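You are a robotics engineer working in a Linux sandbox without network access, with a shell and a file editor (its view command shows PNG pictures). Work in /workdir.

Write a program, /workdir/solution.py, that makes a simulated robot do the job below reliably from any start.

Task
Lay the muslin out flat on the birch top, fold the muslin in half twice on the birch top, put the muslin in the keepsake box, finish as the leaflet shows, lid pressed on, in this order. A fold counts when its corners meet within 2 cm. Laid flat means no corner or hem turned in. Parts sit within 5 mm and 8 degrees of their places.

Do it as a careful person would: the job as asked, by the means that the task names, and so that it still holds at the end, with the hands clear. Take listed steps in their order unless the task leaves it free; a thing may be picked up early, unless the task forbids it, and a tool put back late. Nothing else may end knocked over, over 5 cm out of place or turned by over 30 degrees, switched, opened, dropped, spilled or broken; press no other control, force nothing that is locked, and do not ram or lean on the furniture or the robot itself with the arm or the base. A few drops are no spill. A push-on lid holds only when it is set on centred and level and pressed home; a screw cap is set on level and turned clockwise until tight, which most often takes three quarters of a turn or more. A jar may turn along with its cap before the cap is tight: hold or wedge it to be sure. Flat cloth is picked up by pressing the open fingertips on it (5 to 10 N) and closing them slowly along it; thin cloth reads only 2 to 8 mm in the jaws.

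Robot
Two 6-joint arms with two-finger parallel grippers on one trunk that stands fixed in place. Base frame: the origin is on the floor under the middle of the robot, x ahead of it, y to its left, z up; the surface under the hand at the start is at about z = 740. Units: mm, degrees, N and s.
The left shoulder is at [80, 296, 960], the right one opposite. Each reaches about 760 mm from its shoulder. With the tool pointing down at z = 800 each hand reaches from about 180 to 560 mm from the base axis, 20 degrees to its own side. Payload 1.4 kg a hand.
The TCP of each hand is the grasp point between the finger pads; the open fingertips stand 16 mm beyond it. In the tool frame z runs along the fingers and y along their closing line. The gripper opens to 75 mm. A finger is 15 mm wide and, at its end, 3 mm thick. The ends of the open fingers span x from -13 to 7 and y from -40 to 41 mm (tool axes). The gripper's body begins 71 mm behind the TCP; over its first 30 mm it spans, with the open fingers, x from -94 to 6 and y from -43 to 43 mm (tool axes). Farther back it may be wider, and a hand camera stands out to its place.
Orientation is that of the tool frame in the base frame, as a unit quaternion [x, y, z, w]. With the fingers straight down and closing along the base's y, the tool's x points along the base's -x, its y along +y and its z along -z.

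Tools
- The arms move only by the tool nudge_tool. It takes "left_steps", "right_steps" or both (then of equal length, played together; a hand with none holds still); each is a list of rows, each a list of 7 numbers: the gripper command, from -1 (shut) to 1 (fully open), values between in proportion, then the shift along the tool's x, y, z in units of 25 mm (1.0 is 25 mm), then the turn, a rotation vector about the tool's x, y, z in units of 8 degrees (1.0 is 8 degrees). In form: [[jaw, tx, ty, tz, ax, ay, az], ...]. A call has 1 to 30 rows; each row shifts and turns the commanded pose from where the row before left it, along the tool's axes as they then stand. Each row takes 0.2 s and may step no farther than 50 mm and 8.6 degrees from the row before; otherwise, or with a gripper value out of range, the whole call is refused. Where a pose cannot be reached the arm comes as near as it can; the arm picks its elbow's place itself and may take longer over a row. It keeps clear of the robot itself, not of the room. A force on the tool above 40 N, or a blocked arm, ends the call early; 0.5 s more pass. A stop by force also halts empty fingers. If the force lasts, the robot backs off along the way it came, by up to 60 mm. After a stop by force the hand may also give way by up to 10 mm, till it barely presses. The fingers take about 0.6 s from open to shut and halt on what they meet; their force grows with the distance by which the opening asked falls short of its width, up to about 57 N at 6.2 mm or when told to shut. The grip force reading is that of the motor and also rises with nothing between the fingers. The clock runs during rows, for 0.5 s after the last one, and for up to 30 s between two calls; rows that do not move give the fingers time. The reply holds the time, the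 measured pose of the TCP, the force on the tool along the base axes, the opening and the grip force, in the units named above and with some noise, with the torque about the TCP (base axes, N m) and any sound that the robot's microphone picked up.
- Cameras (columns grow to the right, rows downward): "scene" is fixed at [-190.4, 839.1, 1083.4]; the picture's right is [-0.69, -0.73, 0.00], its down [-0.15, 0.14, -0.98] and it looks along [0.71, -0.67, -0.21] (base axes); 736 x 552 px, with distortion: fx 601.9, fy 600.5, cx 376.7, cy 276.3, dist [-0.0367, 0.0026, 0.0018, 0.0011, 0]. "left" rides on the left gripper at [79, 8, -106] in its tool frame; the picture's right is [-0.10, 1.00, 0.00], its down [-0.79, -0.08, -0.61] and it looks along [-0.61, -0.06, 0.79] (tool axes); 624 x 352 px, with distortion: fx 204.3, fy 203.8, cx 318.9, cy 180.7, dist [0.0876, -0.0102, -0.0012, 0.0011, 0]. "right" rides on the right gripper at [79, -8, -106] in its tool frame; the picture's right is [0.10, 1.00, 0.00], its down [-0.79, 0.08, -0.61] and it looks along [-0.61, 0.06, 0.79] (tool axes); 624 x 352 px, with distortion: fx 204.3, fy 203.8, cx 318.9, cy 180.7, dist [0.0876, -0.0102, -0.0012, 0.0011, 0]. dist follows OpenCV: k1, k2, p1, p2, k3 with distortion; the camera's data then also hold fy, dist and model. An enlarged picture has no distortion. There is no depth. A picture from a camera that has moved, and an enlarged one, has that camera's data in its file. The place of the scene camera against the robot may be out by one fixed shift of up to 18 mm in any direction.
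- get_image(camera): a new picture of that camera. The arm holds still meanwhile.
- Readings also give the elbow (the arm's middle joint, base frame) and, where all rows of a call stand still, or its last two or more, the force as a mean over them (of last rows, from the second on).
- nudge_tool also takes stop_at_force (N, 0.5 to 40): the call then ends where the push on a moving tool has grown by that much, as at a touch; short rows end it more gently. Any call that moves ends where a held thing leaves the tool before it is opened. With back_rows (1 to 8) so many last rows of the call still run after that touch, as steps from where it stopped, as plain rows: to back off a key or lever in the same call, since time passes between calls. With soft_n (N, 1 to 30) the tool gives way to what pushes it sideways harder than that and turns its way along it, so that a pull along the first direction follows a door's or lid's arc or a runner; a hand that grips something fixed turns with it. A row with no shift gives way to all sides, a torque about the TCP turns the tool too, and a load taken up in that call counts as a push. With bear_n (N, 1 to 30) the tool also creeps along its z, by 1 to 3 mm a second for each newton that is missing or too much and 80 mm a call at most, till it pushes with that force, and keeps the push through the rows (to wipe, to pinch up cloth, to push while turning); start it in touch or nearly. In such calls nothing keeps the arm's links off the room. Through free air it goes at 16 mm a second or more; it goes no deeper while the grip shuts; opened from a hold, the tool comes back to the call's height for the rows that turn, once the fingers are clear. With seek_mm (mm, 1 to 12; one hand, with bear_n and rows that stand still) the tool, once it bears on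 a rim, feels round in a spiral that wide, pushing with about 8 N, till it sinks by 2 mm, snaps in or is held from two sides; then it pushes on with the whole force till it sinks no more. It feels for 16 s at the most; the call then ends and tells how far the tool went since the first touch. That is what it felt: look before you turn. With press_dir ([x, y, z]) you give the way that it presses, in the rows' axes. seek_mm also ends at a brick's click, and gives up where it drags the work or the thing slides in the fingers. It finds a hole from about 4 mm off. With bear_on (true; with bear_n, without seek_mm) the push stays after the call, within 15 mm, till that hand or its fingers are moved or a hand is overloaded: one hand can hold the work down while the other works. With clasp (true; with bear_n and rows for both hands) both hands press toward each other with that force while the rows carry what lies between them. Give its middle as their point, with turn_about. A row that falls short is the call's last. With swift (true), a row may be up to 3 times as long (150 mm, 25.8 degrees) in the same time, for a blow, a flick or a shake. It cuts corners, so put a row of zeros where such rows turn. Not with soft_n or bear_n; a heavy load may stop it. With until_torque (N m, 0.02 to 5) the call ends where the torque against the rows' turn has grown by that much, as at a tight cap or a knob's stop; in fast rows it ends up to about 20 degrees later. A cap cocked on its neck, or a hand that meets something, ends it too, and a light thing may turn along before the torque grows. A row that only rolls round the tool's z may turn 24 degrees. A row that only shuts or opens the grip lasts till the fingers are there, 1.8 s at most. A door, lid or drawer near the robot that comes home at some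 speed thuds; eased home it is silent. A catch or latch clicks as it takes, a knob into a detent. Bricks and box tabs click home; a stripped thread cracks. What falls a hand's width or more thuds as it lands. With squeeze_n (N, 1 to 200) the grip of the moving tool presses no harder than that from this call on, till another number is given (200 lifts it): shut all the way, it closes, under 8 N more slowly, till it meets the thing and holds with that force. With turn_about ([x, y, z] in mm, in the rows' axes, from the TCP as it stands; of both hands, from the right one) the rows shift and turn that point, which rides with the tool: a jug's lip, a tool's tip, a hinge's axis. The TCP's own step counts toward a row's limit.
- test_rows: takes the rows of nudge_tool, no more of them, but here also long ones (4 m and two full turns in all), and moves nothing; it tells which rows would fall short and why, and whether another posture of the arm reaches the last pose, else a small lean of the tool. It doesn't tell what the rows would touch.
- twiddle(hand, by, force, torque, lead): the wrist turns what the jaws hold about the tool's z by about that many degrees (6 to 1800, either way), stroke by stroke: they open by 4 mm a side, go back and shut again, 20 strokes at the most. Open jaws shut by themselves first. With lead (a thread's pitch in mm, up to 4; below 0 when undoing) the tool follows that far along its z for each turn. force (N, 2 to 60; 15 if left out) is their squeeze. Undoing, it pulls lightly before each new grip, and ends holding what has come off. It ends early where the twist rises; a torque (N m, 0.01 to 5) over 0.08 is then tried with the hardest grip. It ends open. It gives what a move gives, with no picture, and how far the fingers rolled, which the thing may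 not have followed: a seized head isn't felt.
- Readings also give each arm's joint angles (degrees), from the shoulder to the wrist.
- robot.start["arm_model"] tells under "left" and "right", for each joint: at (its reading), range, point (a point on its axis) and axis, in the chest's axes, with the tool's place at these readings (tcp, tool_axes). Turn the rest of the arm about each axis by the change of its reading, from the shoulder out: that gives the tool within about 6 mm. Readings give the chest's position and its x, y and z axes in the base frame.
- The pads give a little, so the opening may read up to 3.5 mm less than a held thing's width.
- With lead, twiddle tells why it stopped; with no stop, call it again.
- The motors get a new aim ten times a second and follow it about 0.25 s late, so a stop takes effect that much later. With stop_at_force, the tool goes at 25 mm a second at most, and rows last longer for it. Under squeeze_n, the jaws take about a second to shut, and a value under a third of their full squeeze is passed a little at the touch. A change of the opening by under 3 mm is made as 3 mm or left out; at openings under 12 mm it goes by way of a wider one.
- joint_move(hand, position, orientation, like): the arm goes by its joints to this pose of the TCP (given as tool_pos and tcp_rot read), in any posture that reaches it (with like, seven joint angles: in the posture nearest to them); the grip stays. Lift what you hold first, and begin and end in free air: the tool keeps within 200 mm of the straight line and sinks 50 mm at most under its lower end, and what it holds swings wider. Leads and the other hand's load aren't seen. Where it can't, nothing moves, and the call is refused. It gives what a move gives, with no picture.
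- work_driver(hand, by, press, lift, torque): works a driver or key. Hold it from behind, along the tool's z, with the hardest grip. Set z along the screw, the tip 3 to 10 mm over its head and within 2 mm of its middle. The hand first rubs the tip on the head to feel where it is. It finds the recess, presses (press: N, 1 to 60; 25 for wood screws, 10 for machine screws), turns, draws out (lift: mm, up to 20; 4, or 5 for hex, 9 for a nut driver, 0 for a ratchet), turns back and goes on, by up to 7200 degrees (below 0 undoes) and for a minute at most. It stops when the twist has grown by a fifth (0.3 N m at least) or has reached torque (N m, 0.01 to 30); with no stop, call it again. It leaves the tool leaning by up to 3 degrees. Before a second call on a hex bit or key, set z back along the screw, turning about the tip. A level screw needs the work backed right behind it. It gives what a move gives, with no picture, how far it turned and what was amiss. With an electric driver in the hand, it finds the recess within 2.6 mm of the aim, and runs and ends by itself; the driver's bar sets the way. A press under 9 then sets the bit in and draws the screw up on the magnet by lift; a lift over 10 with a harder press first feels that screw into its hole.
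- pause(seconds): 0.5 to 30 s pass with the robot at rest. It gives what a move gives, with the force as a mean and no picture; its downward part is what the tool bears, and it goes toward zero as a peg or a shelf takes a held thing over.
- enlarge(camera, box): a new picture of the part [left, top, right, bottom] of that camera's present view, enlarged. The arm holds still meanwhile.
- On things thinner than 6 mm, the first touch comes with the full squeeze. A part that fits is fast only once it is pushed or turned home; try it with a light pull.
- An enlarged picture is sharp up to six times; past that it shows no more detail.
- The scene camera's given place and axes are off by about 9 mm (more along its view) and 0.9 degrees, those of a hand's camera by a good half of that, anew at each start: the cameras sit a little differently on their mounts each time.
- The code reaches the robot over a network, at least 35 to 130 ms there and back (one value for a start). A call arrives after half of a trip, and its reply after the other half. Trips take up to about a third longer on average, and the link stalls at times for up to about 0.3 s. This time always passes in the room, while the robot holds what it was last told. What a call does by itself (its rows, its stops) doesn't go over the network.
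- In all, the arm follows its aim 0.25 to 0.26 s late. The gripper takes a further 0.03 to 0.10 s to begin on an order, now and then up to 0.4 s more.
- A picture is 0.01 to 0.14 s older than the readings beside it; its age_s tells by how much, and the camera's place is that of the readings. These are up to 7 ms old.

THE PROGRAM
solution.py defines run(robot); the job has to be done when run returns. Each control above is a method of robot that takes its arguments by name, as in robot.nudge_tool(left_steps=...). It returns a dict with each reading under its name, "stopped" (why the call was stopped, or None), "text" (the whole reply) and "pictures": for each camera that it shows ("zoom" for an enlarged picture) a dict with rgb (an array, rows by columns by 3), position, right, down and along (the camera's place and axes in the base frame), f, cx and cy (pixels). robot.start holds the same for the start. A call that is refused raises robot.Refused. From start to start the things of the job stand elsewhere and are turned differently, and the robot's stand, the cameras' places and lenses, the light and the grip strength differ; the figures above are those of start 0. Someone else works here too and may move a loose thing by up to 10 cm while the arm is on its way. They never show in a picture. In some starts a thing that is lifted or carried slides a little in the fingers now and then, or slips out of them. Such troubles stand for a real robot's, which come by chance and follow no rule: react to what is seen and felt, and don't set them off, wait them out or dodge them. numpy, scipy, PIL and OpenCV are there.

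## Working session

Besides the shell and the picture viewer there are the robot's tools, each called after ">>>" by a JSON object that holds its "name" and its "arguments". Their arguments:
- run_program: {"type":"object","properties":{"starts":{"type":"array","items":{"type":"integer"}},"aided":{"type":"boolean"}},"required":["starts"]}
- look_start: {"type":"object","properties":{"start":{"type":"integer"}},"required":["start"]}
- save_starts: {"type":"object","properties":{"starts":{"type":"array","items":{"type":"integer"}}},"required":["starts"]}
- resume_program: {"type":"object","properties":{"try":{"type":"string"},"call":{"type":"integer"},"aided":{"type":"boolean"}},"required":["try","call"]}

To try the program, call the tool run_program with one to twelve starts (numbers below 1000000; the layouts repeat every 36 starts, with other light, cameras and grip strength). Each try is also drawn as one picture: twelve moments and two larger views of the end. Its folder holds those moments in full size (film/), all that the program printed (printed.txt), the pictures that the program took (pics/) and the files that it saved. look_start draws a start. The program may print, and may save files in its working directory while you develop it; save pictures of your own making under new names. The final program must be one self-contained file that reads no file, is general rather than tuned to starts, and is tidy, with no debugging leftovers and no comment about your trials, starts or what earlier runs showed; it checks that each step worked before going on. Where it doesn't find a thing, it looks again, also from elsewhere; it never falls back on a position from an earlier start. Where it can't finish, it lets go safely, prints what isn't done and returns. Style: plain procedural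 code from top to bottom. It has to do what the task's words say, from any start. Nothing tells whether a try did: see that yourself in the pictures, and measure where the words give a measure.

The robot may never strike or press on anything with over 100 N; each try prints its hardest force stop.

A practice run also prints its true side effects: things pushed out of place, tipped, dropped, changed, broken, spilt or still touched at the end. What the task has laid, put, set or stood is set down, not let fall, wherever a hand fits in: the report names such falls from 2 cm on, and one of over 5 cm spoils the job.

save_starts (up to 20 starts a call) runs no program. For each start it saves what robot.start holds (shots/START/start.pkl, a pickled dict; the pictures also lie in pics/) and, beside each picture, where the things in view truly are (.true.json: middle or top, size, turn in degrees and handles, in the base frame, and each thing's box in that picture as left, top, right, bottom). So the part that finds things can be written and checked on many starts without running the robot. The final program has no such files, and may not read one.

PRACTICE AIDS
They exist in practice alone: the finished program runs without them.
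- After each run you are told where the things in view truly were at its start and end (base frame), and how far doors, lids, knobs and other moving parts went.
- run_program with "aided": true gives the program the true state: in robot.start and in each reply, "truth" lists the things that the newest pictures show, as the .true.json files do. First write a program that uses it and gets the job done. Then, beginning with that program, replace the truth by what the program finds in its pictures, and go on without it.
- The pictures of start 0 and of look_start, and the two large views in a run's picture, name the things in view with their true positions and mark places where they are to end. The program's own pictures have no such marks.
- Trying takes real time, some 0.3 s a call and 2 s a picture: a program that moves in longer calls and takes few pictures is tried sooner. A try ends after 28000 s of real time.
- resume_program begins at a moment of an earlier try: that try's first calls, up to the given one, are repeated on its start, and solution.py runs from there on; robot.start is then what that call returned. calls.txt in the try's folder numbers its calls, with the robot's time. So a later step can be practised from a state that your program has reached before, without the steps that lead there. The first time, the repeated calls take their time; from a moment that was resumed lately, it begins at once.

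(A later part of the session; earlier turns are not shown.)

```bash
cd /workdir && cat src/p1_arm.py
```

```text
"""Lay out and fold the muslin, pack the keepsake box as the leaflet shows, and press its lid on.

Lengths are in mm and angles in degrees, in the base frame. A pose is (position, rotation matrix).
"""
import cv2
import numpy as np
from scipy.ndimage import map_coordinates
from scipy.spatial.transform import Rotation

HANDS = ('left', 'right')
SIDE = {'left': 1, 'right': -1}
X, Y, Z = np.eye(3)
TABLE = 740.
FINGERTIP = 16.
JOINT_RANGE = np.array([[-140, 140], [-88, 118], [16, 175], [-88, 88], [-88, 88], [-118, 118.]])
HAND_HULL = np.array([[79, 0, -106], [-94, -43, -71], [-94, 43, -71], [6, -43, -71], [6, 43, -71.]])
TRUNK_FRONT, TRUNK_TOP = 190., 895.

STATE = {}                                          # the robot and its newest readings
AIM = {}                                            # each hand's commanded pose, as the motors read
JAW = {}                                            # each hand's commanded opening
ERROR = {hand: np.zeros(15) for hand in HANDS}      # joint offsets, camera shift and turn, shoulder shift
THINGS = {}                                         # the pose in which each thing was last seen


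# ---------------------------------------------------------------- geometry

def turn(vector):
    return cv2.Rodrigues(np.radians(np.asarray(vector, float)))[0]


def turn_vector(rotation):
    return Rotation.from_matrix(rotation).as_rotvec(degrees=True)


def unit(vector):
    return vector / np.linalg.norm(vector)


def distance(a, b):
    return np.linalg.norm(np.asarray(a)[..., :2] - np.asarray(b)[..., :2], axis=-1)


def bearing(vector):
    return np.degrees(np.arctan2(vector[1], vector[0]))


def heading(yaw):
    return turn(yaw * Z)[:, 0]


def wrap(angle, period=360):
    return (angle + period / 2) % period - period / 2


def at_height(point, z):
    return np.array([point[0], point[1], z], float)


def placed(points, pose):
    return np.asarray(points) @ pose[1].T + pose[0]


def downward(yaw=0., pitch=0., roll=0.):
    """A tool that points down, faces along yaw, and has its fingertips swung forward by pitch."""
    return turn(yaw * Z) @ turn(-pitch * Y) @ turn(roll * X) @ np.diag([-1., 1., -1.])


# ---------------------------------------------------------------- kinematics

def shoulder(hand):
    return np.array([60., 300. * SIDE[hand], 960.])


def azimuth(hand, point):
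    return bearing(np.asarray(point)[:2] - shoulder(hand)[:2])


def tool_pose(hand, q):
    rotation = turn(q[0] * Z)
    position = shoulder(hand) + rotation @ [20, 0, 0]
    for angle, link in zip(q[1:4], ([0, 0, 264.2], [-59.8, 0, 245], [0, 0, 73.8])):
        rotation = rotation @ turn(angle * Y)
        position = position + rotation @ link
    rotation = rotation @ turn(q[4] * X) @ turn(q[5] * Z)
    return position + rotation @ [44.1, 0, 166.6], rotation


def joints(hand, pose):
    """The joint angles for a pose; beyond the arm's length, those of the stretched arm."""
    position, rotation = pose
    wrist = position - rotation @ [44.1, 0, 166.6] - shoulder(hand)
    swing = bearing(wrist)
    local = turn(-swing * Z) @ rotation
    side = np.degrees(np.arcsin(-local[1, 2]))
    pitch = np.degrees(np.arctan2(local[0, 2], local[2, 2])) % 360
    roll = bearing((turn(-side * X) @ turn(-pitch * Y) @ local)[:, 0])
    out = np.hypot(*wrist[:2]) - 20 - 73.8 * np.sin(np.radians(pitch))
    up = wrist[2] - 73.8 * np.cos(np.radians(pitch))
    bend = np.arccos(np.clip((out ** 2 + up ** 2 - 264.2 ** 2 - 252.2 ** 2) / (2 * 264.2 * 252.2), -1, 1))
    upper = np.degrees(np.arctan2(out, up) - np.arctan2(252.2 * np.sin(bend), 264.2 + 252.2 * np.cos(bend)))
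    elbow = np.degrees(bend) + 13.72
    return np.array([swing, upper, elbow, pitch - upper - elbow, side, roll])


def slack(q, error):
    """How far the joints truly stand from their readings: fixed offsets and the elbow's sag."""
    return error[:6] + [0, 0, .55 * np.sin(np.radians(q[1] + q[2] - 14)), 0, 0, 0]


def true_pose(hand, q, error=None):
    error = ERROR[hand] if error is None else error
    position, rotation = tool_pose(hand, q + slack(q, error))
    return position + error[12:], rotation


def read_joints(hand, pose):
    q = joints(hand, (pose[0] - ERROR[hand][12:], pose[1]))
    return q - slack(q, ERROR[hand])


def reachable(hand, pose, margin=3.):
    q, hull = read_joints(hand, pose), placed(HAND_HULL, pose)
    return bool(np.all(q > JOINT_RANGE[:, 0] + margin) and np.all(q < JOINT_RANGE[:, 1] - margin) and q[2] > 35
                and np.all((hull[:, 0] > TRUNK_FRONT + margin) | (hull[:, 2] > TRUNK_TOP)))


def leaning(hand, position, rotation):
    """That pose, leant outward as little as the arm needs to reach it."""
    axis = heading(azimuth(hand, position) - 90)
    for lean in range(0, 70, 2):
        pose = np.asarray(position, float), turn(lean * axis) @ rotation
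        if reachable(hand, pose):
            return pose
    raise RuntimeError(f'the {hand} hand cannot reach {np.round(position)}')


def pitched(hand, ends, yaw, least=0):
    """The pose with the fingers' ends at that point, closing level, and pitched as little as the arm needs."""
    for pitch in range(least, 50, 2):
        rotation = downward(yaw, pitch)
        pose = ends - rotation @ [0, 0, FINGERTIP], rotation
        if reachable(hand, pose, 5) and reachable(hand, (pose[0] + 25 * Z, rotation), 2):
            return pose
    return None


def raised(hand, pose, height):
    return leaning(hand, pose[0] + height * Z, pose[1])


# ---------------------------------------------------------------- motion

def reading(hand):
    reply = STATE['reply']
    return np.array(reply[hand + '_tool_pos'], float), Rotation.from_quat(reply[hand + '_tcp_rot']).as_matrix()


def where(hand):
    return true_pose(hand, joints(hand, reading(hand)))


def aimed(hand):
    return true_pose(hand, joints(hand, AIM[hand]))


def opening(hand):
    return STATE['reply'][hand + '_gripper_width']


def step_count(a, b, step, spin=None):
    angle = np.linalg.norm(turn_vector(a[1].T @ b[1]))
    return max(1, int(np.ceil(max(np.linalg.norm(b[0] - a[0]) / step, angle / (spin or min(7.5, step / 4 + 2))))))


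def between(a, b, part):
    return a[0] + (b[0] - a[0]) * part, a[1] @ turn(turn_vector(a[1].T @ b[1]) * part)


def route(hand, a, b, step=40., count=None):
    """Poses along the straight line from a to b; by way of the joints where that is out of reach."""
    count = count or step_count(a, b, step)
    path = [between(a, b, (i + 1) / count) for i in range(count)]
    if all(reachable(hand, pose, .5) for pose in path[:-1]):
        return path
    first, last = read_joints(hand, a), read_joints(hand, b)
    while True:
        path = [true_pose(hand, first + (last - first) * (i + 1) / count) for i in range(count)]
        if all(step_count(u, v, step) == 1 for u, v in zip([a] + path, path)):
            return path
        count += 1


def rows_for(paths, jaw):
    """The rows that take the hands along their paths; long steps are split, and AIM and JAW follow."""
    rows = {hand: [] for hand in paths}
    JAW.update({} if jaw is None else dict.fromkeys(paths, float(jaw)))
    for i in range(max(len(path) for path in paths.values())):
        legs = {hand: (AIM[hand], tool_pose(hand, read_joints(hand, path[min(i, len(path) - 1)])))
                for hand, path in paths.items()}
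        count = max(step_count(*leg, 48, 8.3) for leg in legs.values())
        for hand, leg in legs.items():
            for part in np.arange(1, count + 1) / count:
                (position, rotation), AIM[hand] = AIM[hand], between(*leg, part)
                step = np.r_[rotation.T @ (AIM[hand][0] - position) / 25, turn_vector(rotation.T @ AIM[hand][1]) / 8]
                rows[hand].append([JAW[hand] / 37.5 - 1] + np.round(step, 6).tolist())
    return rows


def play(paths, jaw=None, rest=0, **options):
    """Runs the hands along paths of true poses. False if they were stopped on the way."""
    rows = rows_for({hand: path + path[-1:] * rest for hand, path in paths.items()}, jaw)
    for first in range(0, max(map(len, rows.values())), 30):
        steps = {hand + '_steps': rows[hand][first:first + 30] for hand in paths}
        reply = STATE['reply'] = STATE['robot'].nudge_tool(**steps, **options)
        if reply['stopped'] or 'as far as' in reply['text']:
            for hand in paths:
                AIM[hand] = reading(hand)
                if not reply['stopped']:
                    renew_aim(hand)
            return False
    return True


def renew_aim(hand):
    """Gives the robot the hand's aim outright, after rows that it could not follow to their end."""
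    try:
        STATE['reply'] = STATE['robot'].joint_move(hand=hand, position=AIM[hand][0].tolist(),
                                                   orientation=Rotation.from_matrix(AIM[hand][1]).as_quat().tolist())
    except STATE['robot'].Refused:
        pass


def move(hand, *poses, step=40., jaw=None, rest=0, **options):
    path = [aimed(hand)]
    for pose in poses:
        path += route(hand, path[-1], pose, step)
    return play({hand: path[1:]}, jaw, rest, **options)


def shift(hand, offset, **options):
    position, rotation = aimed(hand)
    return move(hand, leaning(hand, position + offset, rotation), **options)


def move_both(poses, step=40., jaw=None, rest=0, count=None, **options):
    count = count or max(step_count(aimed(hand), pose, step) for hand, pose in poses.items())
    paths = {hand: route(hand, aimed(hand), pose, step, count) for hand, pose in poses.items()}
    return play(paths, jaw, rest, **options)


def corrected(hand, pose, gain=.85):
    """The hand's aim, moved on by what the hand still lacks of that pose."""
    (position, rotation), aim = where(hand), aimed(hand)
    return aim[0] + gain * (pose[0] - position), turn(gain * turn_vector(pose[1] @ rotation.T)) @ aim[1]


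def home_in(poses, tolerance=2.5, rounds=3):
    for _ in range(rounds):
        off = {hand: pose for hand, pose in poses.items() if np.linalg.norm(pose[0] - where(hand)[0]) > tolerance}
        if not off:
            return
        move_both({hand: corrected(hand, pose) for hand, pose in off.items()}, step=15)


def grip(hands, *widths, **options):
    """Sets the fingers to these openings in turn, with the arms at rest."""
    rows = [[width / 37.5 - 1, 0, 0, 0, 0, 0, 0] for width in widths]
    STATE['reply'] = STATE['robot'].nudge_tool(**{hand + '_steps': rows for hand in hands}, **options)
    JAW.update(dict.fromkeys(hands, float(widths[-1])))


def steady(*hands):
    """A dying wiggle of all joints, which works off their friction so that the hands come to their aims."""
    swings = np.outer([1, 1, -.9, -.9, .7, .7, -.5, -.5, .3, .3, -.15, 0], [.7, 1, -1, 1, 1, 1])
    play({hand: [true_pose(hand, joints(hand, AIM[hand]) + swing) for swing in swings] for hand in hands})


def rest_pose(hand):
    return np.array([280., 300. * SIDE[hand], 980.]), downward()


def park(hand, **options):
    move(hand, leaning(hand, *rest_pose(hand)), **options)
```

```bash
cd /workdir && cat src/p2_see.py src/p3_cloth.py
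```

```text
# ---------------------------------------------------------------- pictures

BALANCE = {}                                        # colour gains that give the wood one hue in both cameras
MOUNT = {}                                          # each camera's given pose in its tool's axes


def balance_colours(hand, rgb):
    pixels = cv2.blur(rgb.astype(np.float32), (3, 3)).reshape(-1, 3) + 4
    red, blue = np.log(pixels[:, 0] / pixels[:, 1]), np.log(pixels[:, 2] / pixels[:, 1])
    warm = (pixels[:, 0] > 70) & (red > .1) & (blue < -.2)
    warm &= blue < np.median(blue[warm])
    gains = np.exp([.17 - np.median(red[warm]), 0, -.33 - np.median(blue[warm])])
    BALANCE[hand] = (gains / np.median(pixels[warm, 1])).astype(np.float32)


def as_view(hand, shot):
    position, rotation = reading(hand)
    axes = np.array([shot['right'], shot['down'], shot['along']]).T
    return {'hand': hand, 'rgb': shot['rgb'] * BALANCE[hand], 'joints': joints(hand, reading(hand)),
            'mount': (rotation.T @ (shot['position'] - position), rotation.T @ axes),
            'focal': np.array([shot['f'], shot.get('fy', shot['f'])]), 'centre': np.array([shot['cx'], shot['cy']]),
            'dist': np.array(shot.get('dist', np.zeros(5)), float)}


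def picture(hand):
    return as_view(hand, STATE['robot'].get_image(camera=hand)['pictures'][hand])


def camera(view, error=None, play_in_joints=0):
    error = ERROR[view['hand']] if error is None else error
    position, rotation = true_pose(view['hand'], view['joints'] + play_in_joints, error)
    return position + rotation @ (view['mount'][0] + error[6:9]), rotation @ view['mount'][1] @ turn(error[9:12])


def project(view, points, eye=None):
    """Where points show in the picture; far outside it for those that the lens does not take in."""
    position, rotation = eye or camera(view)
    local = (points - position) @ rotation
    u, v = np.moveaxis(local[..., :2] / np.maximum(local[..., 2:], 1e-3), -1, 0)
    k1, k2, p1, p2, k3 = view['dist']
    r = np.minimum(u * u + v * v, 6)
    gain = 1 + r * (k1 + r * (k2 + r * k3))
    bent = [u * gain + 2 * p1 * u * v + p2 * (r + 2 * u * u), v * gain + p1 * (r + 2 * v * v) + 2 * p2 * u * v]
    return np.stack(bent, -1) * view['focal'] + view['centre']


def sample(image, pixels, outside=0.):
    return map_coordinates(image, [pixels[..., 1], pixels[..., 0]], order=1, cval=outside, output=float)


def colour(view, name):
    """A map of the picture that is positive where it shows that colour."""
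    if name not in view:
        r, g, b = np.moveaxis(cv2.GaussianBlur(view['rgb'], (0, 0), .7) + .03, -1, 0)
        red, blue = np.log(r / g), np.log(b / g)
        view[name] = {
            'dark': lambda: .36 - np.maximum(np.maximum(r, g), b),
            'blue': lambda: np.minimum(blue - red - .12, blue + .02),
            'green': lambda: np.minimum(-red - .04, .04 - blue),
            'red': lambda: red - blue / 2 - .62,
            'wood': lambda: np.minimum(np.minimum(red - .03, .4 - red), -blue - .14),
            'white': lambda: .16 - np.hypot(red - .01, blue + .02),
        }[name]()
        if name != 'dark':
            view[name] = np.minimum(view[name], .1 - colour(view, 'dark'))
    return view[name]


def ground(middle, size, z, step):
    """A level grid of points about middle; its rows go along x and its columns along y."""
    spans = [middle[i] + np.arange(-size[i] / 2, size[i] / 2 + step / 2, step) for i in range(2)]
    xs, ys = np.meshgrid(*spans, indexing='ij')
    return np.dstack([xs, ys, np.full_like(xs, z)])


# ---------------------------------------------------------------- fitting shapes to outlines

def cuboid(size, bottom=0., spacing=6.):
    """Points on a cuboid's edges, each with the edge's direction and the normals of its two faces."""
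    low, high = np.array([[-size[0] / 2, -size[1] / 2, bottom], [size[0] / 2, size[1] / 2, bottom + size[2]]])
    axes, edges = np.eye(3), []
    for along, a, b in ((0, 1, 2), (1, 0, 2), (2, 0, 1)):
        for sign_a, sign_b in ((-1, -1), (-1, 1), (1, -1), (1, 1)):
            corner = np.where(axes[a] * sign_a + axes[b] * sign_b > 0, high, low)
            for run in np.arange(spacing / 2, size[along] - 1, spacing):
                edges.append([corner + axes[along] * run, axes[along], axes[a] * sign_a, axes[b] * sign_b])
    return np.array(edges)


BOX_SIZE, LID_SIZE = (208., 208., 70.), (216., 216., 20.)
BOX_EDGES, LID_EDGES = cuboid(BOX_SIZE), cuboid(LID_SIZE)


def outline(view, edges, pose, eye):
    """Those edge points that bound the shape in this view: the points, their pixels and outward normals."""
    points = placed(edges[:, 0], pose)
    along, face_a, face_b = (edges[:, i] @ pose[1].T for i in (1, 2, 3))
    pixels = project(view, points, eye)
    keep = np.sum((eye[0] - points) * face_a, 1) * np.sum((eye[0] - points) * face_b, 1) < 0
    keep &= np.all((pixels > 4) & (pixels < np.array(view['rgb'].shape[1::-1]) - 5), 1)
    points, pixels = points[keep], pixels[keep]
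    normals = (project(view, points + along[keep], eye) - pixels)[:, ::-1] * [1, -1]
    outward = project(view, points + (face_a + face_b)[keep], eye) - pixels
    normals *= (np.sign(np.sum(normals * outward, 1)) / np.linalg.norm(normals, axis=1))[:, None]
    return edges[keep, 0], pixels, normals


def borders(view, expected, inner, outer, weights, reach):
    """Moves each outline point along its normal to where the inner colour meets an outer one."""
    points, pixels, normals = expected
    offsets = np.arange(-reach - 2.5, reach + 2.6, .5)
    line = pixels[:, None] + offsets[:, None] * normals[:, None]
    level = sample(view['rgb'] @ np.float32(weights), line)
    fall = level[:, 3:-7] - level[:, 7:-3]
    beyond = np.max([sample(colour(view, name), line) for name in outer], 0)
    valid = (sample(colour(view, inner), line)[:, :-10] > 0) & (beyond[:, 10:] > 0) & (fall > .05)
    offsets, rows = offsets[5:-5], np.arange(len(points))[:, None]
    best = np.argmax(fall * valid * (1 - .4 * abs(offsets) / reach), 1)[:, None]
    near = np.clip(best + np.arange(-2, 3), 0, len(offsets) - 1)
    share = np.maximum(fall[rows, near] - fall[rows, best] / 2, 1e-9)
    found = pixels + normals * (np.sum(offsets[near] * share, 1) / share.sum(1))[:, None]
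    keep = valid[rows, best].ravel()
    return points[keep], found[keep], normals[keep]


def blue_borders(view, edges, pose, eye, reach):
    return borders(view, outline(view, edges, pose, eye), 'blue', ('wood', 'white'), (-1, 0, 1), reach)


def gaps(view, seen, pose, eye):
    points, pixels, normals = seen
    return np.sum((project(view, placed(points, pose), eye) - pixels) * normals, 1)


def improve(misfit, x, scale):
    """One least-squares step. misfit gives gaps, of which the wide ones count less, and doubts in units of one."""
    gap, doubt = misfit(x)
    errors = np.r_[gap, doubt]
    slopes = np.array([np.concatenate(misfit(x + nudge)) - errors for nudge in np.eye(len(x)) * 1e-3]) / 1e-3
    weights = np.r_[.3 / (scale ** 2 + gap ** 2), np.ones(len(doubt))]
    return x - np.linalg.solve((slopes * weights) @ slopes.T, slopes @ (weights * errors))


def nudged(pose, change):
    return pose[0] + change[:3], turn(change[3:6]) @ pose[1]


# ---------------------------------------------------------------- calibration

CALIBRATION_POSES = {                               # x, y, z, yaw, pitch, roll
    'left': [(290, 340, 990, -60, 30, 0), (290, 200, 1020, -80, -10, 20), (310, 280, 890, -80, 0, 30),
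             (310, 120, 890, -60, 10, 30), (290, -30, 960, 20, -15, -10), (300, 70, 890, 40, -10, -30),
             (310, 340, 920, 70, -20, -30)],
    'right': [(290, -170, 890, -60, -20, 20), (300, 10, 890, -30, 0, -10), (320, 0, 950, 0, 10, 0),
              (380, -10, 960, 30, 10, 10), (300, -90, 900, 70, 30, -20), (260, -270, 970, 80, 20, 0),
              (290, -300, 900, 30, 20, 20)]}
FINGER_ENDS = np.array([[5.3, -39.8, FINGERTIP], [5.3, 39.8, FINGERTIP]])


def square_matches(view, grid, step):
    """For each yaw and place on the grid, how well a blue square of the lid's size fits the view there."""
    pixels = project(view, grid)
    evidence = np.float32(sample(colour(view, 'blue'), pixels) > 0) - (sample(colour(view, 'wood'), pixels) > 0)
    local = ground((0, 0), (360, 360), 0, step)
    matches = []
    for yaw in range(0, 90, 5):
        size = np.max(abs(local @ turn(yaw * Z)), -1)
        pattern = np.float32(size < 108) - 1.5 * np.float32((size > 112) & (size < 135))
        matches.append(cv2.filter2D(evidence, -1, pattern / np.sum(size < 108), borderType=cv2.BORDER_CONSTANT))
    return np.array(matches)


def rough_squares(views):
    """Rough poses of the two blue squares on the table: the box, which stands to the left, and the lid."""
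    grid = ground((380, 0), (560, 1160), TABLE + 40, 8.)
    matches = np.array([square_matches(view, grid, 8.) for view in views])
    total, poses = np.maximum(matches.max(1), 0).sum(0), []
    for _ in range(2):
        middle = grid.reshape(-1, 3)[total.argmax()]
        yaw = 5. * np.maximum(matches[:, :, distance(grid, middle) < 50].max(2), 0).sum(0).argmax()
        poses.append((at_height(middle, TABLE), turn(wrap(yaw, 90) * Z)))
        total[distance(grid, middle) < 210] = 0
    return sorted(poses, key=lambda pose: -pose[0][1])


def finger_ends(views):
    """The pixels of the open fingers' ends, which stand still while the background changes."""
    zoom = 4
    level = np.percentile([view['rgb'][..., 0] for view in views], 70, axis=0).astype(np.float32)
    level = cv2.resize(level, None, fx=zoom, fy=zoom, interpolation=cv2.INTER_CUBIC)
    ends = []
    for guess in project(views[0], FINGER_ENDS, views[0]['mount']):
        left, top = ((guess - 30) * zoom).astype(int)
        window = level[top:top + 60 * zoom, left:left + 60 * zoom]
        dark = np.uint8(window < (np.percentile(window, 3) + np.percentile(window, 65)) / 2)
        _, labels, stats, _ = cv2.connectedComponentsWithStats(dark)
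        rows, columns = np.nonzero(labels == 1 + stats[1:, 4].argmax())
        ends.append([columns[rows <= rows.min() + zoom].mean() + left, rows.min() + top])
    return (np.array(ends) + .5) / zoom - .5


def fit_arms(views):
    """Finds both arms' errors, and the poses of box and lid, that explain all views. Gives the worst view's gap."""
    rough = rough_squares(views)
    own = {hand: [view for view in views if view['hand'] == hand] for hand in HANDS}
    ends = {hand: finger_ends(own[hand]) for hand in HANDS}
    arm = [.7, .7, 1, 2.5, 2.5, 2.5, 6, 6, 6, .4, .4, .4, 15, 6, 4]
    backlash = [.2, .08, .08, .15, .15, .15] * len(views)
    spread = np.r_[arm, arm, [50, 50, .7, .01, .01, 15], [50, 50, 6, 2, 2, 15], backlash]
    x = np.zeros(len(spread))

    def unpack(x):
        errors = {'left': x[:15], 'right': x[15:30]}
        eyes = [camera(view, errors[view['hand']], play) for view, play in zip(views, x[42:].reshape(-1, 6))]
        return errors, [nudged(rough[0], x[30:36]), nudged(rough[1], x[36:42])], eyes

    def arm_doubts(hand, error):
        """The fingers' ends show where they are, and the readings are right within millimetres at rest."""
        view, q = own[hand][0], joints(hand, rest_pose(hand))
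        eye = view['mount'][0] + error[6:9], view['mount'][1] @ turn(error[9:12])
        return np.r_[(project(view, FINGER_ENDS, eye) - ends[hand]).ravel() / .6,
                     (true_pose(hand, q, error)[0] - tool_pose(hand, q)[0]) / 4]

    def view_gaps(x):
        _, poses, eyes = unpack(x)
        return [np.concatenate([gaps(view, part, pose, eye) for part, pose in zip(both, poses)])
                for view, both, eye in zip(views, seen, eyes)]

    def misfit(x):
        return np.concatenate(view_gaps(x)), np.r_[x / spread, arm_doubts('left', x[:15]), arm_doubts('right', x[15:30])]

    for reach in (40, 30, 22, 15, 9, 5, 3, 3):
        _, poses, eyes = unpack(x)
        seen = [[blue_borders(view, edges, pose, eye, reach) for edges, pose in zip((BOX_EDGES, LID_EDGES), poses)]
                for view, eye in zip(views, eyes)]
        x = improve(misfit, x, reach / 5)
    errors, (THINGS['box'], THINGS['lid']), _ = unpack(x)
    ERROR.update(errors)
    return max(np.median(abs(gap)) if len(gap) > 15 else np.inf for gap in view_gaps(x))


def calibrate():
    for _ in range(3):
        views = []
        for hand in HANDS:
            ERROR[hand] = np.zeros(15)
            park(hand, jaw=75)
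        for hand in HANDS:
            for pose in CALIBRATION_POSES[hand]:
                move(hand, (np.array(pose[:3], float), downward(*pose[3:])), rest=2)
                views.append(picture(hand))
            park(hand)
        if fit_arms(views) < .5:
            return
    raise RuntimeError('the box and its lid were not found')


def begin(robot):
    STATE.update(robot=robot, reply=robot.start)
    for hand in HANDS:
        AIM[hand], JAW[hand] = reading(hand), 75.
        balance_colours(hand, robot.start['pictures'][hand]['rgb'])
        MOUNT[hand] = as_view(hand, robot.start['pictures'][hand])['mount']


# ---------------------------------------------------------------- room for the hands

MUSLIN = 271.
RING = np.array([[-44, 0, 0] + 50 * heading(a) for a in range(0, 360, 30)])
HAND_SHAPE = np.vstack([RING - z * Z for z in (71, 120, 166)]
                       + [[[x, y, z] for x in (55, 100) for y in (-28, 28) for z in (-95, -125)]]
                       + [[[0, y, z] for y in (-30, 30) for z in (FINGERTIP, -12, -40)]])
OBSTACLES = (('box', 104, 70), ('lid', 108, 20), ('lid', 20, 48))


def clear(pose, margin=10):
    """Whether a hand in that pose stays off the box and the lid."""
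    for name, half, height in OBSTACLES:
        local = (placed(HAND_SHAPE, pose) - THINGS[name][0]) @ THINGS[name][1]
        if np.any((abs(local[:, :2]).max(1) < half + margin) & (local[:, 2] < height + margin)):
            return False
    return True


def apart(poses):
    left, right = (placed(HAND_SHAPE, poses[hand]) for hand in HANDS)
    return np.linalg.norm(left[:, None] - right, axis=-1).min() > 36


def lane(forward=0., left=0., z=TABLE):
    """A point of the free lane between box and lid, measured from the middle of its near end."""
    return at_height(STATE['lane'] + [forward, left, 0], z)


# ---------------------------------------------------------------- seeing the muslin

def muslin_outline(views, middle):
    """Points 2 mm apart round the part of the table that some view shows green and none shows bare."""
    grid = ground(middle, (640, 840), TABLE + 2, 1.5)
    pixels = [project(view, grid) for view in views]
    green, wood = (np.any([sample(colour(view, name), at) > 0 for view, at in zip(views, pixels)], 0)
                   for name in ('green', 'wood'))
    mask = cv2.morphologyEx(np.uint8(green & ~wood), cv2.MORPH_OPEN, np.ones((3, 3), np.uint8))
    contours = cv2.findContours(mask, cv2.RETR_EXTERNAL, cv2.CHAIN_APPROX_NONE)[0]
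    if not contours or max(map(cv2.contourArea, contours)) < 1500:
        return None
    cells = max(contours, key=cv2.contourArea)[:, 0]
    points = grid[cells[:, 1], cells[:, 0], :2]
    points = (points + np.roll(points, 1, 0) + np.roll(points, -1, 0)) / 3
    run = np.r_[0, np.cumsum(distance(points[1:], points[:-1]))]
    along = np.arange(0, run[-1], 2)
    return np.stack([np.interp(along, run, points[:, 0]), np.interp(along, run, points[:, 1]), 0 * along + TABLE], 1)


def see_muslin():
    for height, aside in ((1020, 150), (1100, 260)):
        move_both({hand: leaning(hand, lane(120, aside * SIDE[hand], height), downward(-80 * SIDE[hand], 12))
                   for hand in HANDS}, jaw=75, rest=2)
        views = [picture(hand) for hand in HANDS]
        edge = muslin_outline(views, lane(120))
        if edge is not None:
            return views, edge
    raise RuntimeError('the muslin is not to be seen')


def spread(edge):
    """The share of the muslin's area that its outline covers."""
    return cv2.contourArea(np.float32(edge[:, :2])) / MUSLIN ** 2


def tips(views, edge):
    """The outline's tips: place, way inward, and doubt that it is a free corner, which is sharp and unshaded."""
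    def angles(steps):
        a, b = ((np.roll(edge, s, 0) - edge)[:, :2] @ [1, 1j] for s in (steps, -steps))
        return np.degrees(np.angle(a / b)) % 360, np.angle(a / abs(a) + b / abs(b), deg=True)

    (wide, inward), (fine, _) = angles(15), angles(5)
    if np.mean(wide) > 180:
        wide, fine = 360 - wide, 360 - fine
    sharpest = np.min([np.roll(wide + fine, s) for s in range(-12, 13)], 0)
    grid = ground(edge.mean(0), (460, 460), TABLE + 2, 2.)
    mask = cv2.fillPoly(np.zeros(grid.shape[:2], np.uint8), [np.int32((edge - grid[0, 0])[:, 1::-1] / 2 + .5)], 1)
    inside = grid[cv2.erode(mask, np.ones((5, 5), np.uint8)) > 0]
    levels = [sample(view['rgb'][..., 1], project(view, inside)) for view in views]
    light = np.min([level / (np.percentile(level, 70) + .01) for level in levels], 0)
    found = []
    for i in np.nonzero((wide + fine == sharpest) & (wide < 140))[0]:
        shade = 1 - np.percentile(np.r_[light[distance(inside, edge[i]) < 40], 1], 5)
        doubt = max(wide[i] - 95, 0) / 20 + max(fine[i] - 120, 0) / 30 + 3 * np.clip(shade - .1, 0, .5)
        found.append((edge[i], heading(inward[i]), doubt))
    return found


def rectangle(edge):
    """The outline's enclosing rectangle: its pose, its length and width, and the outline's four corners."""
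    middle, size, yaw = cv2.minAreaRect(np.float32(edge[:, :2]))
    size = np.array(size if abs(wrap(yaw, 180)) < 45 else size[::-1])
    pose = at_height(middle, TABLE), turn(wrap(yaw, 90) * Z)
    corners = {(end, hand): edge[np.argmax(edge @ pose[1] @ [end, SIDE[hand], 0])] for end in (-1, 1) for hand in HANDS}
    return pose, size, corners


def corner_gaps(edge):
    pose, size, corners = rectangle(edge)
    return np.array([distance(point, placed([end * size[0] / 2, SIDE[hand] * size[1] / 2, 0], pose))
                     for (end, hand), point in corners.items()])


def lies_flat(edge):
    _, size, _ = rectangle(edge)
    return spread(edge) > .96 and size.min() > MUSLIN - 6 and corner_gaps(edge).max() < 13


# ---------------------------------------------------------------- handling the muslin

PINCH = 38.


def pinch_pose(hand, spot, yaw, pitch):
    rotation = downward(yaw, pitch)
    pose = spot - rotation @ [min(pitch, 5), 0, FINGERTIP], rotation
    fits = reachable(hand, pose, 5) and reachable(hand, (pose[0] + 25 * Z, rotation), 2) and clear(pose)
    return pose if fits else None


def pair_poses(ends):
    """Poses in which the hands face each other and pinch two tips, so that the pleats run from one to the other."""
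    spots, yaws = {}, {}
    for hand, other in zip(HANDS, HANDS[::-1]):
        way = unit(ends[other][0] - ends[hand][0])
        spots[hand], yaws[hand] = ends[hand][0] + 9 * ends[hand][1] + 9 * way, bearing(way)
    for splay in (10, 30, 50):
        options = {hand: [pinch_pose(hand, spots[hand], yaws[hand] + splay * SIDE[hand], pitch)
                          for pitch in range(8, 45, 6)] for hand in HANDS}
        for i, j in sorted(np.ndindex(7, 7), key=lambda ij: ij[0] ** 2 + ij[1] ** 2):
            poses = {'left': options['left'][i], 'right': options['right'][j]}
            if all(poses.values()) and apart(poses):
                return poses
    return None


def holding(hand):
    return JAW[hand] == 0 and opening(hand) > .5


def lift(hands, height, **options):
    return move_both({hand: raised(hand, aimed(hand), height) for hand in hands}, **options)


def pinch(poses):
    """Presses the open fingertips on the cloth and closes them slowly along it. True if every hand holds some."""
    move_both({hand: raised(hand, pose, 100) for hand, pose in poses.items()}, jaw=PINCH)
    near = {hand: (pose[0] + 14 * Z, pose[1]) for hand, pose in poses.items()}
    if not move_both(near, step=25):
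        return False
    home_in(near, 2.5, 2)
    lift(poses, -26, step=6)
    shut_slowly(poses)
    lift(poses, 26, step=12)
    return all(holding(hand) for hand in poses)


def let_go(hands):
    grip(hands, 75)
    lift(hands, 110, step=30)


def abreast(middle, half, axis=90.):
    """Poses of the hands facing each other across middle, leant back if they stand close."""
    pitch = np.clip((112 - half) * .55, 8, 40)
    return {hand: leaning(hand, middle + SIDE[hand] * half * heading(axis), downward(axis - 90 - 80 * SIDE[hand], pitch))
            for hand in HANDS}


def glide(poses, **options):
    return play({hand: [pair[hand] for pair in poses] for hand in HANDS}, **options)


def span():
    return distance(where('left')[0], where('right')[0])


def hang():
    """Lifts the muslin and draws the hands apart until it is taut between them. Gives half of their distance."""
    left, right = (aimed(hand)[0] for hand in HANDS)
    half, axis = min(span() / 2, 112), bearing(left - right)
    start, end = at_height((left + right) / 2, 870), lane(170, 0, 1030)
    lift(HANDS, 60)
    move_both(abreast(start, half, np.clip(axis, 30, 150)))
    glide([abreast(start + part * (end - start), half, axis + (90 - axis) * max(part, .3))
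           for part in np.linspace(0, 1, 8)[1:]], rest=1)
    slack_then = 2 * half - span()
    while half < 138 and 2 * half - span() < 14 + min(slack_then, 0) and all(map(holding, HANDS)):
        half += 6
        move_both(abreast(end, half))
    return span() / 2 + 2


def sweep(way):
    """Opens the fingers just above the cloth and draws them on, so that they stroke the pinched hem flat."""
    hands = list(way)
    grip(hands, 24)
    move_both({hand: leaning(hand, aimed(hand)[0] + way[hand], aimed(hand)[1]) for hand in hands}, step=12)
    lift(hands, 110, step=30, jaw=75)


def lay(half):
    """Lets the hanging muslin down while the hands draw it toward the robot."""
    glide([abreast(lane(x, 0, z), half) for x, z in STATE['profile']])
    poses = abreast(lane(20, 0, TABLE + FINGERTIP + 5), half)
    move_both(poses, step=15)
    home_in(poses, 3, 1)
    sweep({hand: np.array([-42., 5 * SIDE[hand], 0]) for hand in HANDS})


def best_pair(views, edge, dice):
    """Pinch poses on the two tips that most likely are neighbouring corners."""
    found, options = tips(views, edge), []
    for left in found:
        for right in found:
            gap = left[0] - right[0]
            length = np.linalg.norm(gap)
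            if length < 70 or abs(bearing(gap) - 90) > 75:
                continue
            across = np.cross(edge - left[0], gap)[:, 2] / length
            cost = (left[2] + right[2] + min(across.max(), -across.min()) / 30 + abs(bearing(gap) - 90) / 90
                    + min(abs(length - 262) / 35, 2.5) + (length > 295) * 2 + dice())
            options.append((cost, {'left': left, 'right': right}))
    for _, ends in sorted(options, key=lambda option: option[0]):
        poses = pair_poses(ends)
        if poses:
            return poses
    return None


def drop_in_lane(hand):
    """Carries what one hand holds of the muslin over the lane and lets it down there."""
    rotation = downward(-40 * SIDE[hand])
    lift([hand], 150)
    move(hand, *(leaning(hand, lane(x, y * SIDE[hand], z), rotation)
                 for x, y, z in ((200, 0, 1100), (220, -30, 1020), (160, 20, 900), (60, 70, 790))), step=30)
    let_go([hand])


def fetch_muslin(views, edge):
    """Takes the muslin by one tip and brings it into the lane."""
    for point, inward, _ in sorted(tips(views, edge), key=lambda tip: tip[2] + distance(tip[0], lane(130)) / 100):
        hand = HANDS[int(point[1] < lane()[1])]
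        for pitch, yaw in np.ndindex(4, 4):
            pose = pinch_pose(hand, point + 14 * inward, SIDE[hand] * (-70 + 40 * yaw), 12 * pitch)
            if pose:
                park(HANDS[hand == 'left'])
                return drop_in_lane(hand) if pinch({hand: pose}) else let_go([hand])
    raise RuntimeError('the muslin lies out of reach')


def shake_out(poses):
    if not pinch(poses):
        return let_go(HANDS)
    half = hang()
    held = [hand for hand in HANDS if holding(hand)]
    if len(held) == 2:
        lay(half)
    elif held:
        park(HANDS[held[0] == 'left'], jaw=75)
        drop_in_lane(held[0])
```

```bash
cd /workdir && cat dev/x1.py dev/c2.py dev/e11.py dev/e12.py dev/mk.sh dev/res.py dev/off.py
```

```text
def start_no(robot):
    return STARTS[round(float(robot.start['pictures']['scene']['position'][0]), 1)]
def T(name): return np.array(DBG['truth'][name]['centre'])
def slide_box(to):
    pos, rot = THINGS['box']; yaw = wrap(bearing(rot[:, 0]), 90)
    pose = pitched('left', placed([-10, -102, 52], THINGS['box']), yaw)
    move('left', raised('left', pose, 45), jaw=30); home_in({'left': raised('left', pose, 45)}, 4)
    move('left', pose, step=20); grip(['left'], 0); state('left', 'box held')
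    goal = (pose[0] + at_height(to - pos, 0), pose[1]); move('left', corrected('left', goal, 1), step=15); home_in({'left': goal})
    THINGS['box'] = pos + at_height(where('left')[0] - pose[0], 0), rot
    grip(['left'], 30); shift('left', 50 * Z); say('box', THINGS['box'][0], T('keepsake box'))
def lid_aside():
    box = THINGS['box'][0]; pos, rot = THINGS['lid']; yaw = wrap(bearing(rot[:, 0]), 90)
    x = max(box[0] - 65, 235); y = box[1] - 560
    for n in ('toy brick', 'tooth tin'):
        if T(n)[0] < x + 108 + 38: y = max(y, T(n)[1] + 108 + 40)
    pose = pitched('right', placed([0, 0, 25], THINGS['lid']), 10 + yaw / 2)
    move('right', raised('right', pose, 45), jaw=55); home_in({'right': raised('right', pose, 45)}, 3)
    move('right', pose, step=20); home_in({'right': pose}); grip(['right'], 0); state('right', 'lid held')
    goal = np.array([x, y, pose[0][2]]), turn(-yaw * Z) @ pose[1]
    move('right', raised('right', pose, 40), raised('right', goal, 40), step=25); home_in({'right': raised('right', goal, 40)}, 4)
    shift('right', -48 * Z, step=15); state('right', 'lid down'); grip(['right'], 55); shift('right', 60 * Z); say('lid', goal[0], T('keepsake lid'), DBG['truth']['keepsake lid']['yaw'])
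def prepare(robot):
    begin(robot); calibrate(); STATE['home'] = THINGS['box']; b = THINGS['box'][0]
    STATE['mid'] = b[1] - 228; STATE['near'] = max(b[0] - 90, 245)
    lid_aside(); park('right'); slide_box(b + 55 * Y); park('left')
PROFILES = [
    [(200, 1030), (240, 1030), (280, 1030), (320, 1028), (335, 1025), (335, 1025), (335, 1025), (305, 1005), (275, 985), (240, 967), (205, 950), (170, 930), (135, 900), (105, 868), (75, 833), (50, 800), (32, 775)],
    [(170, 1030), (215, 1030), (262, 1030), (300, 1025), (262, 1005), (225, 978), (190, 948), (155, 917), (122, 885), (90, 852), (60, 817), (35, 780)]]
def shut_slowly(hands):
    v = STATE['shut']; t = STATE['reply']['time_s']
    say('  down', [(h, where(h)[0][2].round(1), STATE['reply'][h + '_wrist_force'][2]) for h in hands])
    if v == 0: grip(hands, 30, 22, 14, 0)
    elif v == 1: grip(hands, 0, squeeze_n=50)
    else: grip(hands, 0)
    say('  shut', v, 'dt %.1f' % (STATE['reply']['time_s'] - t), [(opening(h), STATE['reply'][h + '_grip_force']) for h in hands])
def grips(): return [(opening(h), STATE['reply'][h + '_grip_force']) for h in HANDS]
_hang = hang
def hang():
    say('  lifted', grips()); half = _hang(); say('  span %.0f' % span(), grips()); muslin('hang'); return half
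_sweep = sweep
def sweep(way):
    muslin('laid'); say('  tcp', *[where(h)[0] for h in way]); _sweep(way)
def look(tag):
    views, edge = see_muslin(); muslin('look ' + tag)
    say('   area %.2f' % spread(edge), 'size', rectangle(edge)[1], 'gaps', corner_gaps(edge), 'tips', [(t[0][:2].round().tolist(), round(t[2], 1)) for t in tips(views, edge)]); return views, edge
def fold_once(edge):
    pose, size, C = rectangle(edge); forward, left = pose[1][:, 0], pose[1][:, 1]
    poses = pair_poses({h: (C[1, h], -unit(forward + SIDE[h] * left)) for h in HANDS})
    if not poses or not pinch(poses): let_go(HANDS); return False
    muslin('f1 pinched'); half = span() / 2; near = (C[-1, 'left'] + C[-1, 'right']) / 2; axis = bearing(C[-1, 'left'] - C[-1, 'right'])
    far = (where('left')[0] + where('right')[0]) / 2; goal = near + 22 * heading(axis - 90)
    glide([abreast(at_height(far + f * (goal - far), TABLE + FINGERTIP + z), half + 2, axis) for f, z in ((.04, 30), (.13, 52), (.25, 72), (.38, 84), (.5, 88), (.62, 82), (.75, 65), (.86, 45), (.95, 25))])
    end = abreast(at_height(goal, TABLE + FINGERTIP + 7), half + 2, axis); move_both(end, step=15); home_in(end, 2, 2)
    sweep({h: -42 * heading(axis - 90) + 4 * SIDE[h] * heading(axis) for h in HANDS}); return True
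def fold_twice(edge):
    pose, size, C = rectangle(edge); forward, left = pose[1][:, 0], pose[1][:, 1]; yaw = bearing(forward); h = 'left'
    a = placed([-8, -size[1] / 2 + 8, 0], pose); goal = placed([-8, size[1] / 2 - 24, 0], pose)
    p = next(filter(None, (pinch_pose(h, a, yaw, k) for k in range(0, 40, 5))), None)
    park('right')
    if not p or not pinch({h: p}): let_go([h]); return False
    muslin('f2 pinched'); off = at_height(p[0] - a, 0); a = where(h)[0]; goal = goal + off
    play({h: [leaning(h, at_height(a + f * (goal - a), TABLE + FINGERTIP + z), p[1]) for f, z in ((.04, 30), (.13, 52), (.25, 72), (.38, 84), (.5, 88), (.62, 82), (.75, 65), (.86, 45), (.95, 28))]})
    end = {h: leaning(h, at_height(goal, TABLE + FINGERTIP + 10), p[1])}; move_both(end, step=15); home_in(end, 2, 2)
    sweep({h: 42 * left}); return True
def lid_aside():
    box = THINGS['box'][0]; pos, rot = THINGS['lid']; yaw = wrap(bearing(rot[:, 0]), 90)
    x = max(box[0] - 65, 235); y = box[1] - 560
    for n in ('toy brick', 'tooth tin'):
        if T(n)[0] < x + 108 + 38: y = max(y, T(n)[1] + 108 + 40)
    pose = pitched('right', placed([0, 0, 25], THINGS['lid']), (10 + yaw / 2) if x > 290 else 82 + yaw)
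    move('right', raised('right', pose, 45), jaw=55); home_in({'right': raised('right', pose, 45)}, 3)
    move('right', pose, step=20); home_in({'right': pose}); grip(['right'], 0); state('right', 'lid held')
    goal = np.array([x, y, pose[0][2]]), turn(-yaw * Z) @ pose[1]
    move('right', raised('right', pose, 40), raised('right', goal, 40), step=25); home_in({'right': raised('right', goal, 40)}, 4)
    shift('right', -48 * Z, step=15); state('right', 'lid down'); grip(['right'], 55); shift('right', 60 * Z); say('lid', goal[0], T('keepsake lid'), DBG['truth']['keepsake lid']['yaw'])
    THINGS['lid'] = at_height(goal[0], 746), np.eye(3)
def prepare(robot):
    begin(robot); calibrate(); STATE['home'] = THINGS['box']; b = THINGS['box'][0]
    STATE['lane'] = np.array([max(b[0] - 105, 252), b[1] - 228, TABLE])
    lid_aside(); park('right'); slide_box(b + 55 * Y); park('left')
def main(robot):
    s = start_no(robot); prepare(robot); i = [0, 8, 12, 22, 26, 31, 29, 1, 5, 15, 33, 24].index(s)
    rng = np.random.default_rng(s); stale = 0; best = 0
    for n in range(11):
        STATE['shut'] = (i + n) % 3; STATE['profile'] = PROFILES[(i // 3 + n // 2) % 2]
        views, edge = look(str(n)); say('variant shut', STATE['shut'], 'profile', (i // 3 + n // 2) % 2)
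        try:
            if lies_flat(edge) or (n > 4 and spread(edge) > .93 and corner_gaps(edge).max() < 20):
                say('FLAT'); mark(f'flat{n}')
                if fold_once(edge):
                    views, edge = look('fold1'); mark(f'once{n}')
                    if fold_twice(edge): look('fold2'); mark(f'twice{n}'); break
                continue
            stale = 0 if spread(edge) > best + .05 else stale + 1; best = spread(edge)
            poses = best_pair(views, edge, lambda: rng.random() * stale)
            if poses: say('pair', *[(p[0], round(bearing(-p[1][:, 0])), round(np.degrees(np.arccos(-p[1][2, 2])))) for p in poses.values()]); shake_out(poses)
            else: say('fetch'); fetch_muslin(views, edge)
        except RuntimeError as e:
            say('ERR', e); let_go(HANDS)
    else: look('end')
def zoom_at(hand, p, half=40):
    v = picture(hand); u = project(v, np.array(p, float)); b = np.clip([u[0] - half, u[1] - half * .56, u[0] + half, u[1] + half * .56], 0, [623, 351, 623, 351])
    as_view(hand, STATE['robot'].enlarge(camera=hand, box=[int(x) for x in b])['pictures']['zoom'])
def inspect(tag, k):
    c = muslin(tag)[k]; h = 'left' if c[1] > lane()[1] else 'right'
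    move(h, leaning(h, c + [0, 10 * SIDE[h], 95], downward(-80 * SIDE[h], 25)), jaw=75, rest=2); zoom_at(h, c, 70); muslin('   seen')
def tip_pose(h, p, z, yaw): return next(filter(None, (pinch_pose(h, at_height(p, TABLE + z), yaw, k) for k in (0, 8, 16, 24, 32))))
def stroke(h, a, b, z, yaw):
    move(h, tip_pose(h, a, 40, yaw), jaw=0); move(h, tip_pose(h, a, 8, yaw), step=20); home_in({h: tip_pose(h, a, 8, yaw)}, 1.5)
    shift(h, (z - 8) * Z, step=5); state(h, 'down')
    if b is not None:
        shift(h, at_height(b - a, 0), step=8); state(h, 'stroked'); muslin('stroked'); shift(h, 50 * Z)
def inspect(tag, k):
    c = muslin(tag)[k]; h = 'left' if c[1] > lane()[1] else 'right'
    move(h, leaning(h, c + [0, -25 * SIDE[h], 75], downward(-80 * SIDE[h], 5)), jaw=75, rest=2); zoom_at(h, c, 70); muslin('   seen'); shift(h, 80 * Z)
def main(robot):
    restore(robot, BLOB); C = muslin('start'); mid = C.mean(0); park('left')
    stroke('right', mid + [30, -30, 0], mid + [65, -65, 0], -8, 80); see_muslin(); C = muslin('dragged'); mid = C.mean(0)
    k = int(np.argmax(C[:, 2])); out = unit(at_height(C[k] - mid, 0)); h = 'left' if C[k, 1] > mid[1] else 'right'; o = HANDS[h == 'left']
    stroke(o, mid - 70 * out, None, -8, -80 * SIDE[o])
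    stroke(h, C[k] + [25, -12, 0], C[k] + [-25, -5, 0], -2, -80 * SIDE[h]); inspect('dogear stroked', k); shift(o, 60 * Z); see_muslin(); C = muslin('look')
    # natural pinch and release on the far right corner
    k = 2; STATE['shut'] = 2; park('left'); inspect('before', k)
    p = tip_pose('right', C[k] + [7, 15, 0], 0, 80); pinch({'right': p}); muslin('pinched'); zoom_at('right', where('right')[0], 50)
    shift('right', 40 * Z); STATE['reply'] = robot.pause(seconds=10); shift('right', -48 * Z, step=15); muslin('down'); let_go(['right']); inspect('released', k)
    C = muslin(); stroke('right', C[k] + [14, 14, 0], None, -10, 80); shift('right', 40 * Z); inspect('pressed', k)
    # make a fold on top with the far left corner, then stroke it open
    park('right'); see_muslin(); C = muslin('look'); k = 0
    p = tip_pose('left', C[k] + [-8, -8, 0], 0, -45); pinch({'left': p}); shift('left', np.array([-20, -20, 10.]), step=12); shift('left', np.array([-22, -22, -15.]), step=12); let_go(['left']); inspect('turned over', k)
    D = muslin(); a = D[k] + .25 * (C[k] - D[k]); stroke('left', a, C[k], -6, -45); inspect('stroked open', k)
    see_muslin(); muslin('end')
cd /workdir; cat src/p[1-8]*.py > dev/sol.py; F=""; for n in "$@"; do F="$F dev/$n.py"; done; cat dev/sol.py dev/dbg.py dev/x0.py $F > solution.py; python3 -m py_compile solution.py; date
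import pickle,sys
b=pickle.load(open(f'/workdir/runs/{sys.argv[1]}/log.pkl','rb'))['marks']
if len(sys.argv)<3: print({k:pickle.loads(v)['call'] for k,v in b.items()})
else:
    b=b[sys.argv[2]]; open('/workdir/dev/x9.py','w').write(f'BLOB = {b!r}\nDBG["calls"] = {pickle.loads(b)["call"]}\n'); print('call',pickle.loads(b)['call'])
import sys,pickle,json,glob; sys.path.insert(0,'/workdir/dev')
import sol
from sol import *
from mont import mont
np.set_printoptions(precision=1,suppress=True,linewidth=220)
def truth(s):
    T={}
    for c in ['scene','left','right']:
        for t in json.load(open(f'/workdir/shots/{s%36}/pics/000_{c}.true.json'))['things']: T.setdefault(t['name'],t)
    return T
def load(run):
    L=pickle.load(open(run+'/log.pkl','rb')); ERROR.update({h:np.r_[e,0,0,0][:15] for h,e in L['error'].items()}); THINGS.update(L['things']); MOUNT.update(L['mount'])
    for v in L['views']: v['rgb']=cv2.imdecode(v['png'],1)*v['gain']
    return L['views']
def bgr(v): return np.clip(v['rgb'][:,:,::-1]*135,0,255).astype(np.uint8).copy()
def top(v,mid=(440,50),size=(400,400),z=743,step=1):
    u=project(v,ground(mid,size,z,step)).astype(np.float32); return cv2.remap(bgr(v),u[...,0],u[...,1],cv2.INTER_LINEAR)[::-1,::-1].copy()
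def label(im,t): cv2.putText(im,str(t),(4,16),0,.55,(0,255,255),2); return im
def runs(n): return sorted(glob.glob(f'/workdir/runs/{int(n):03d}_start*'),key=lambda r:int(r.split('start')[-1]))
def sno(r): return int(r.split('start')[-1])
def load10(r):
    V=load(r); e,t=pickle.load(open(r+'/cal.pkl','rb')); ERROR.update(e); THINGS.update(t); return V
```

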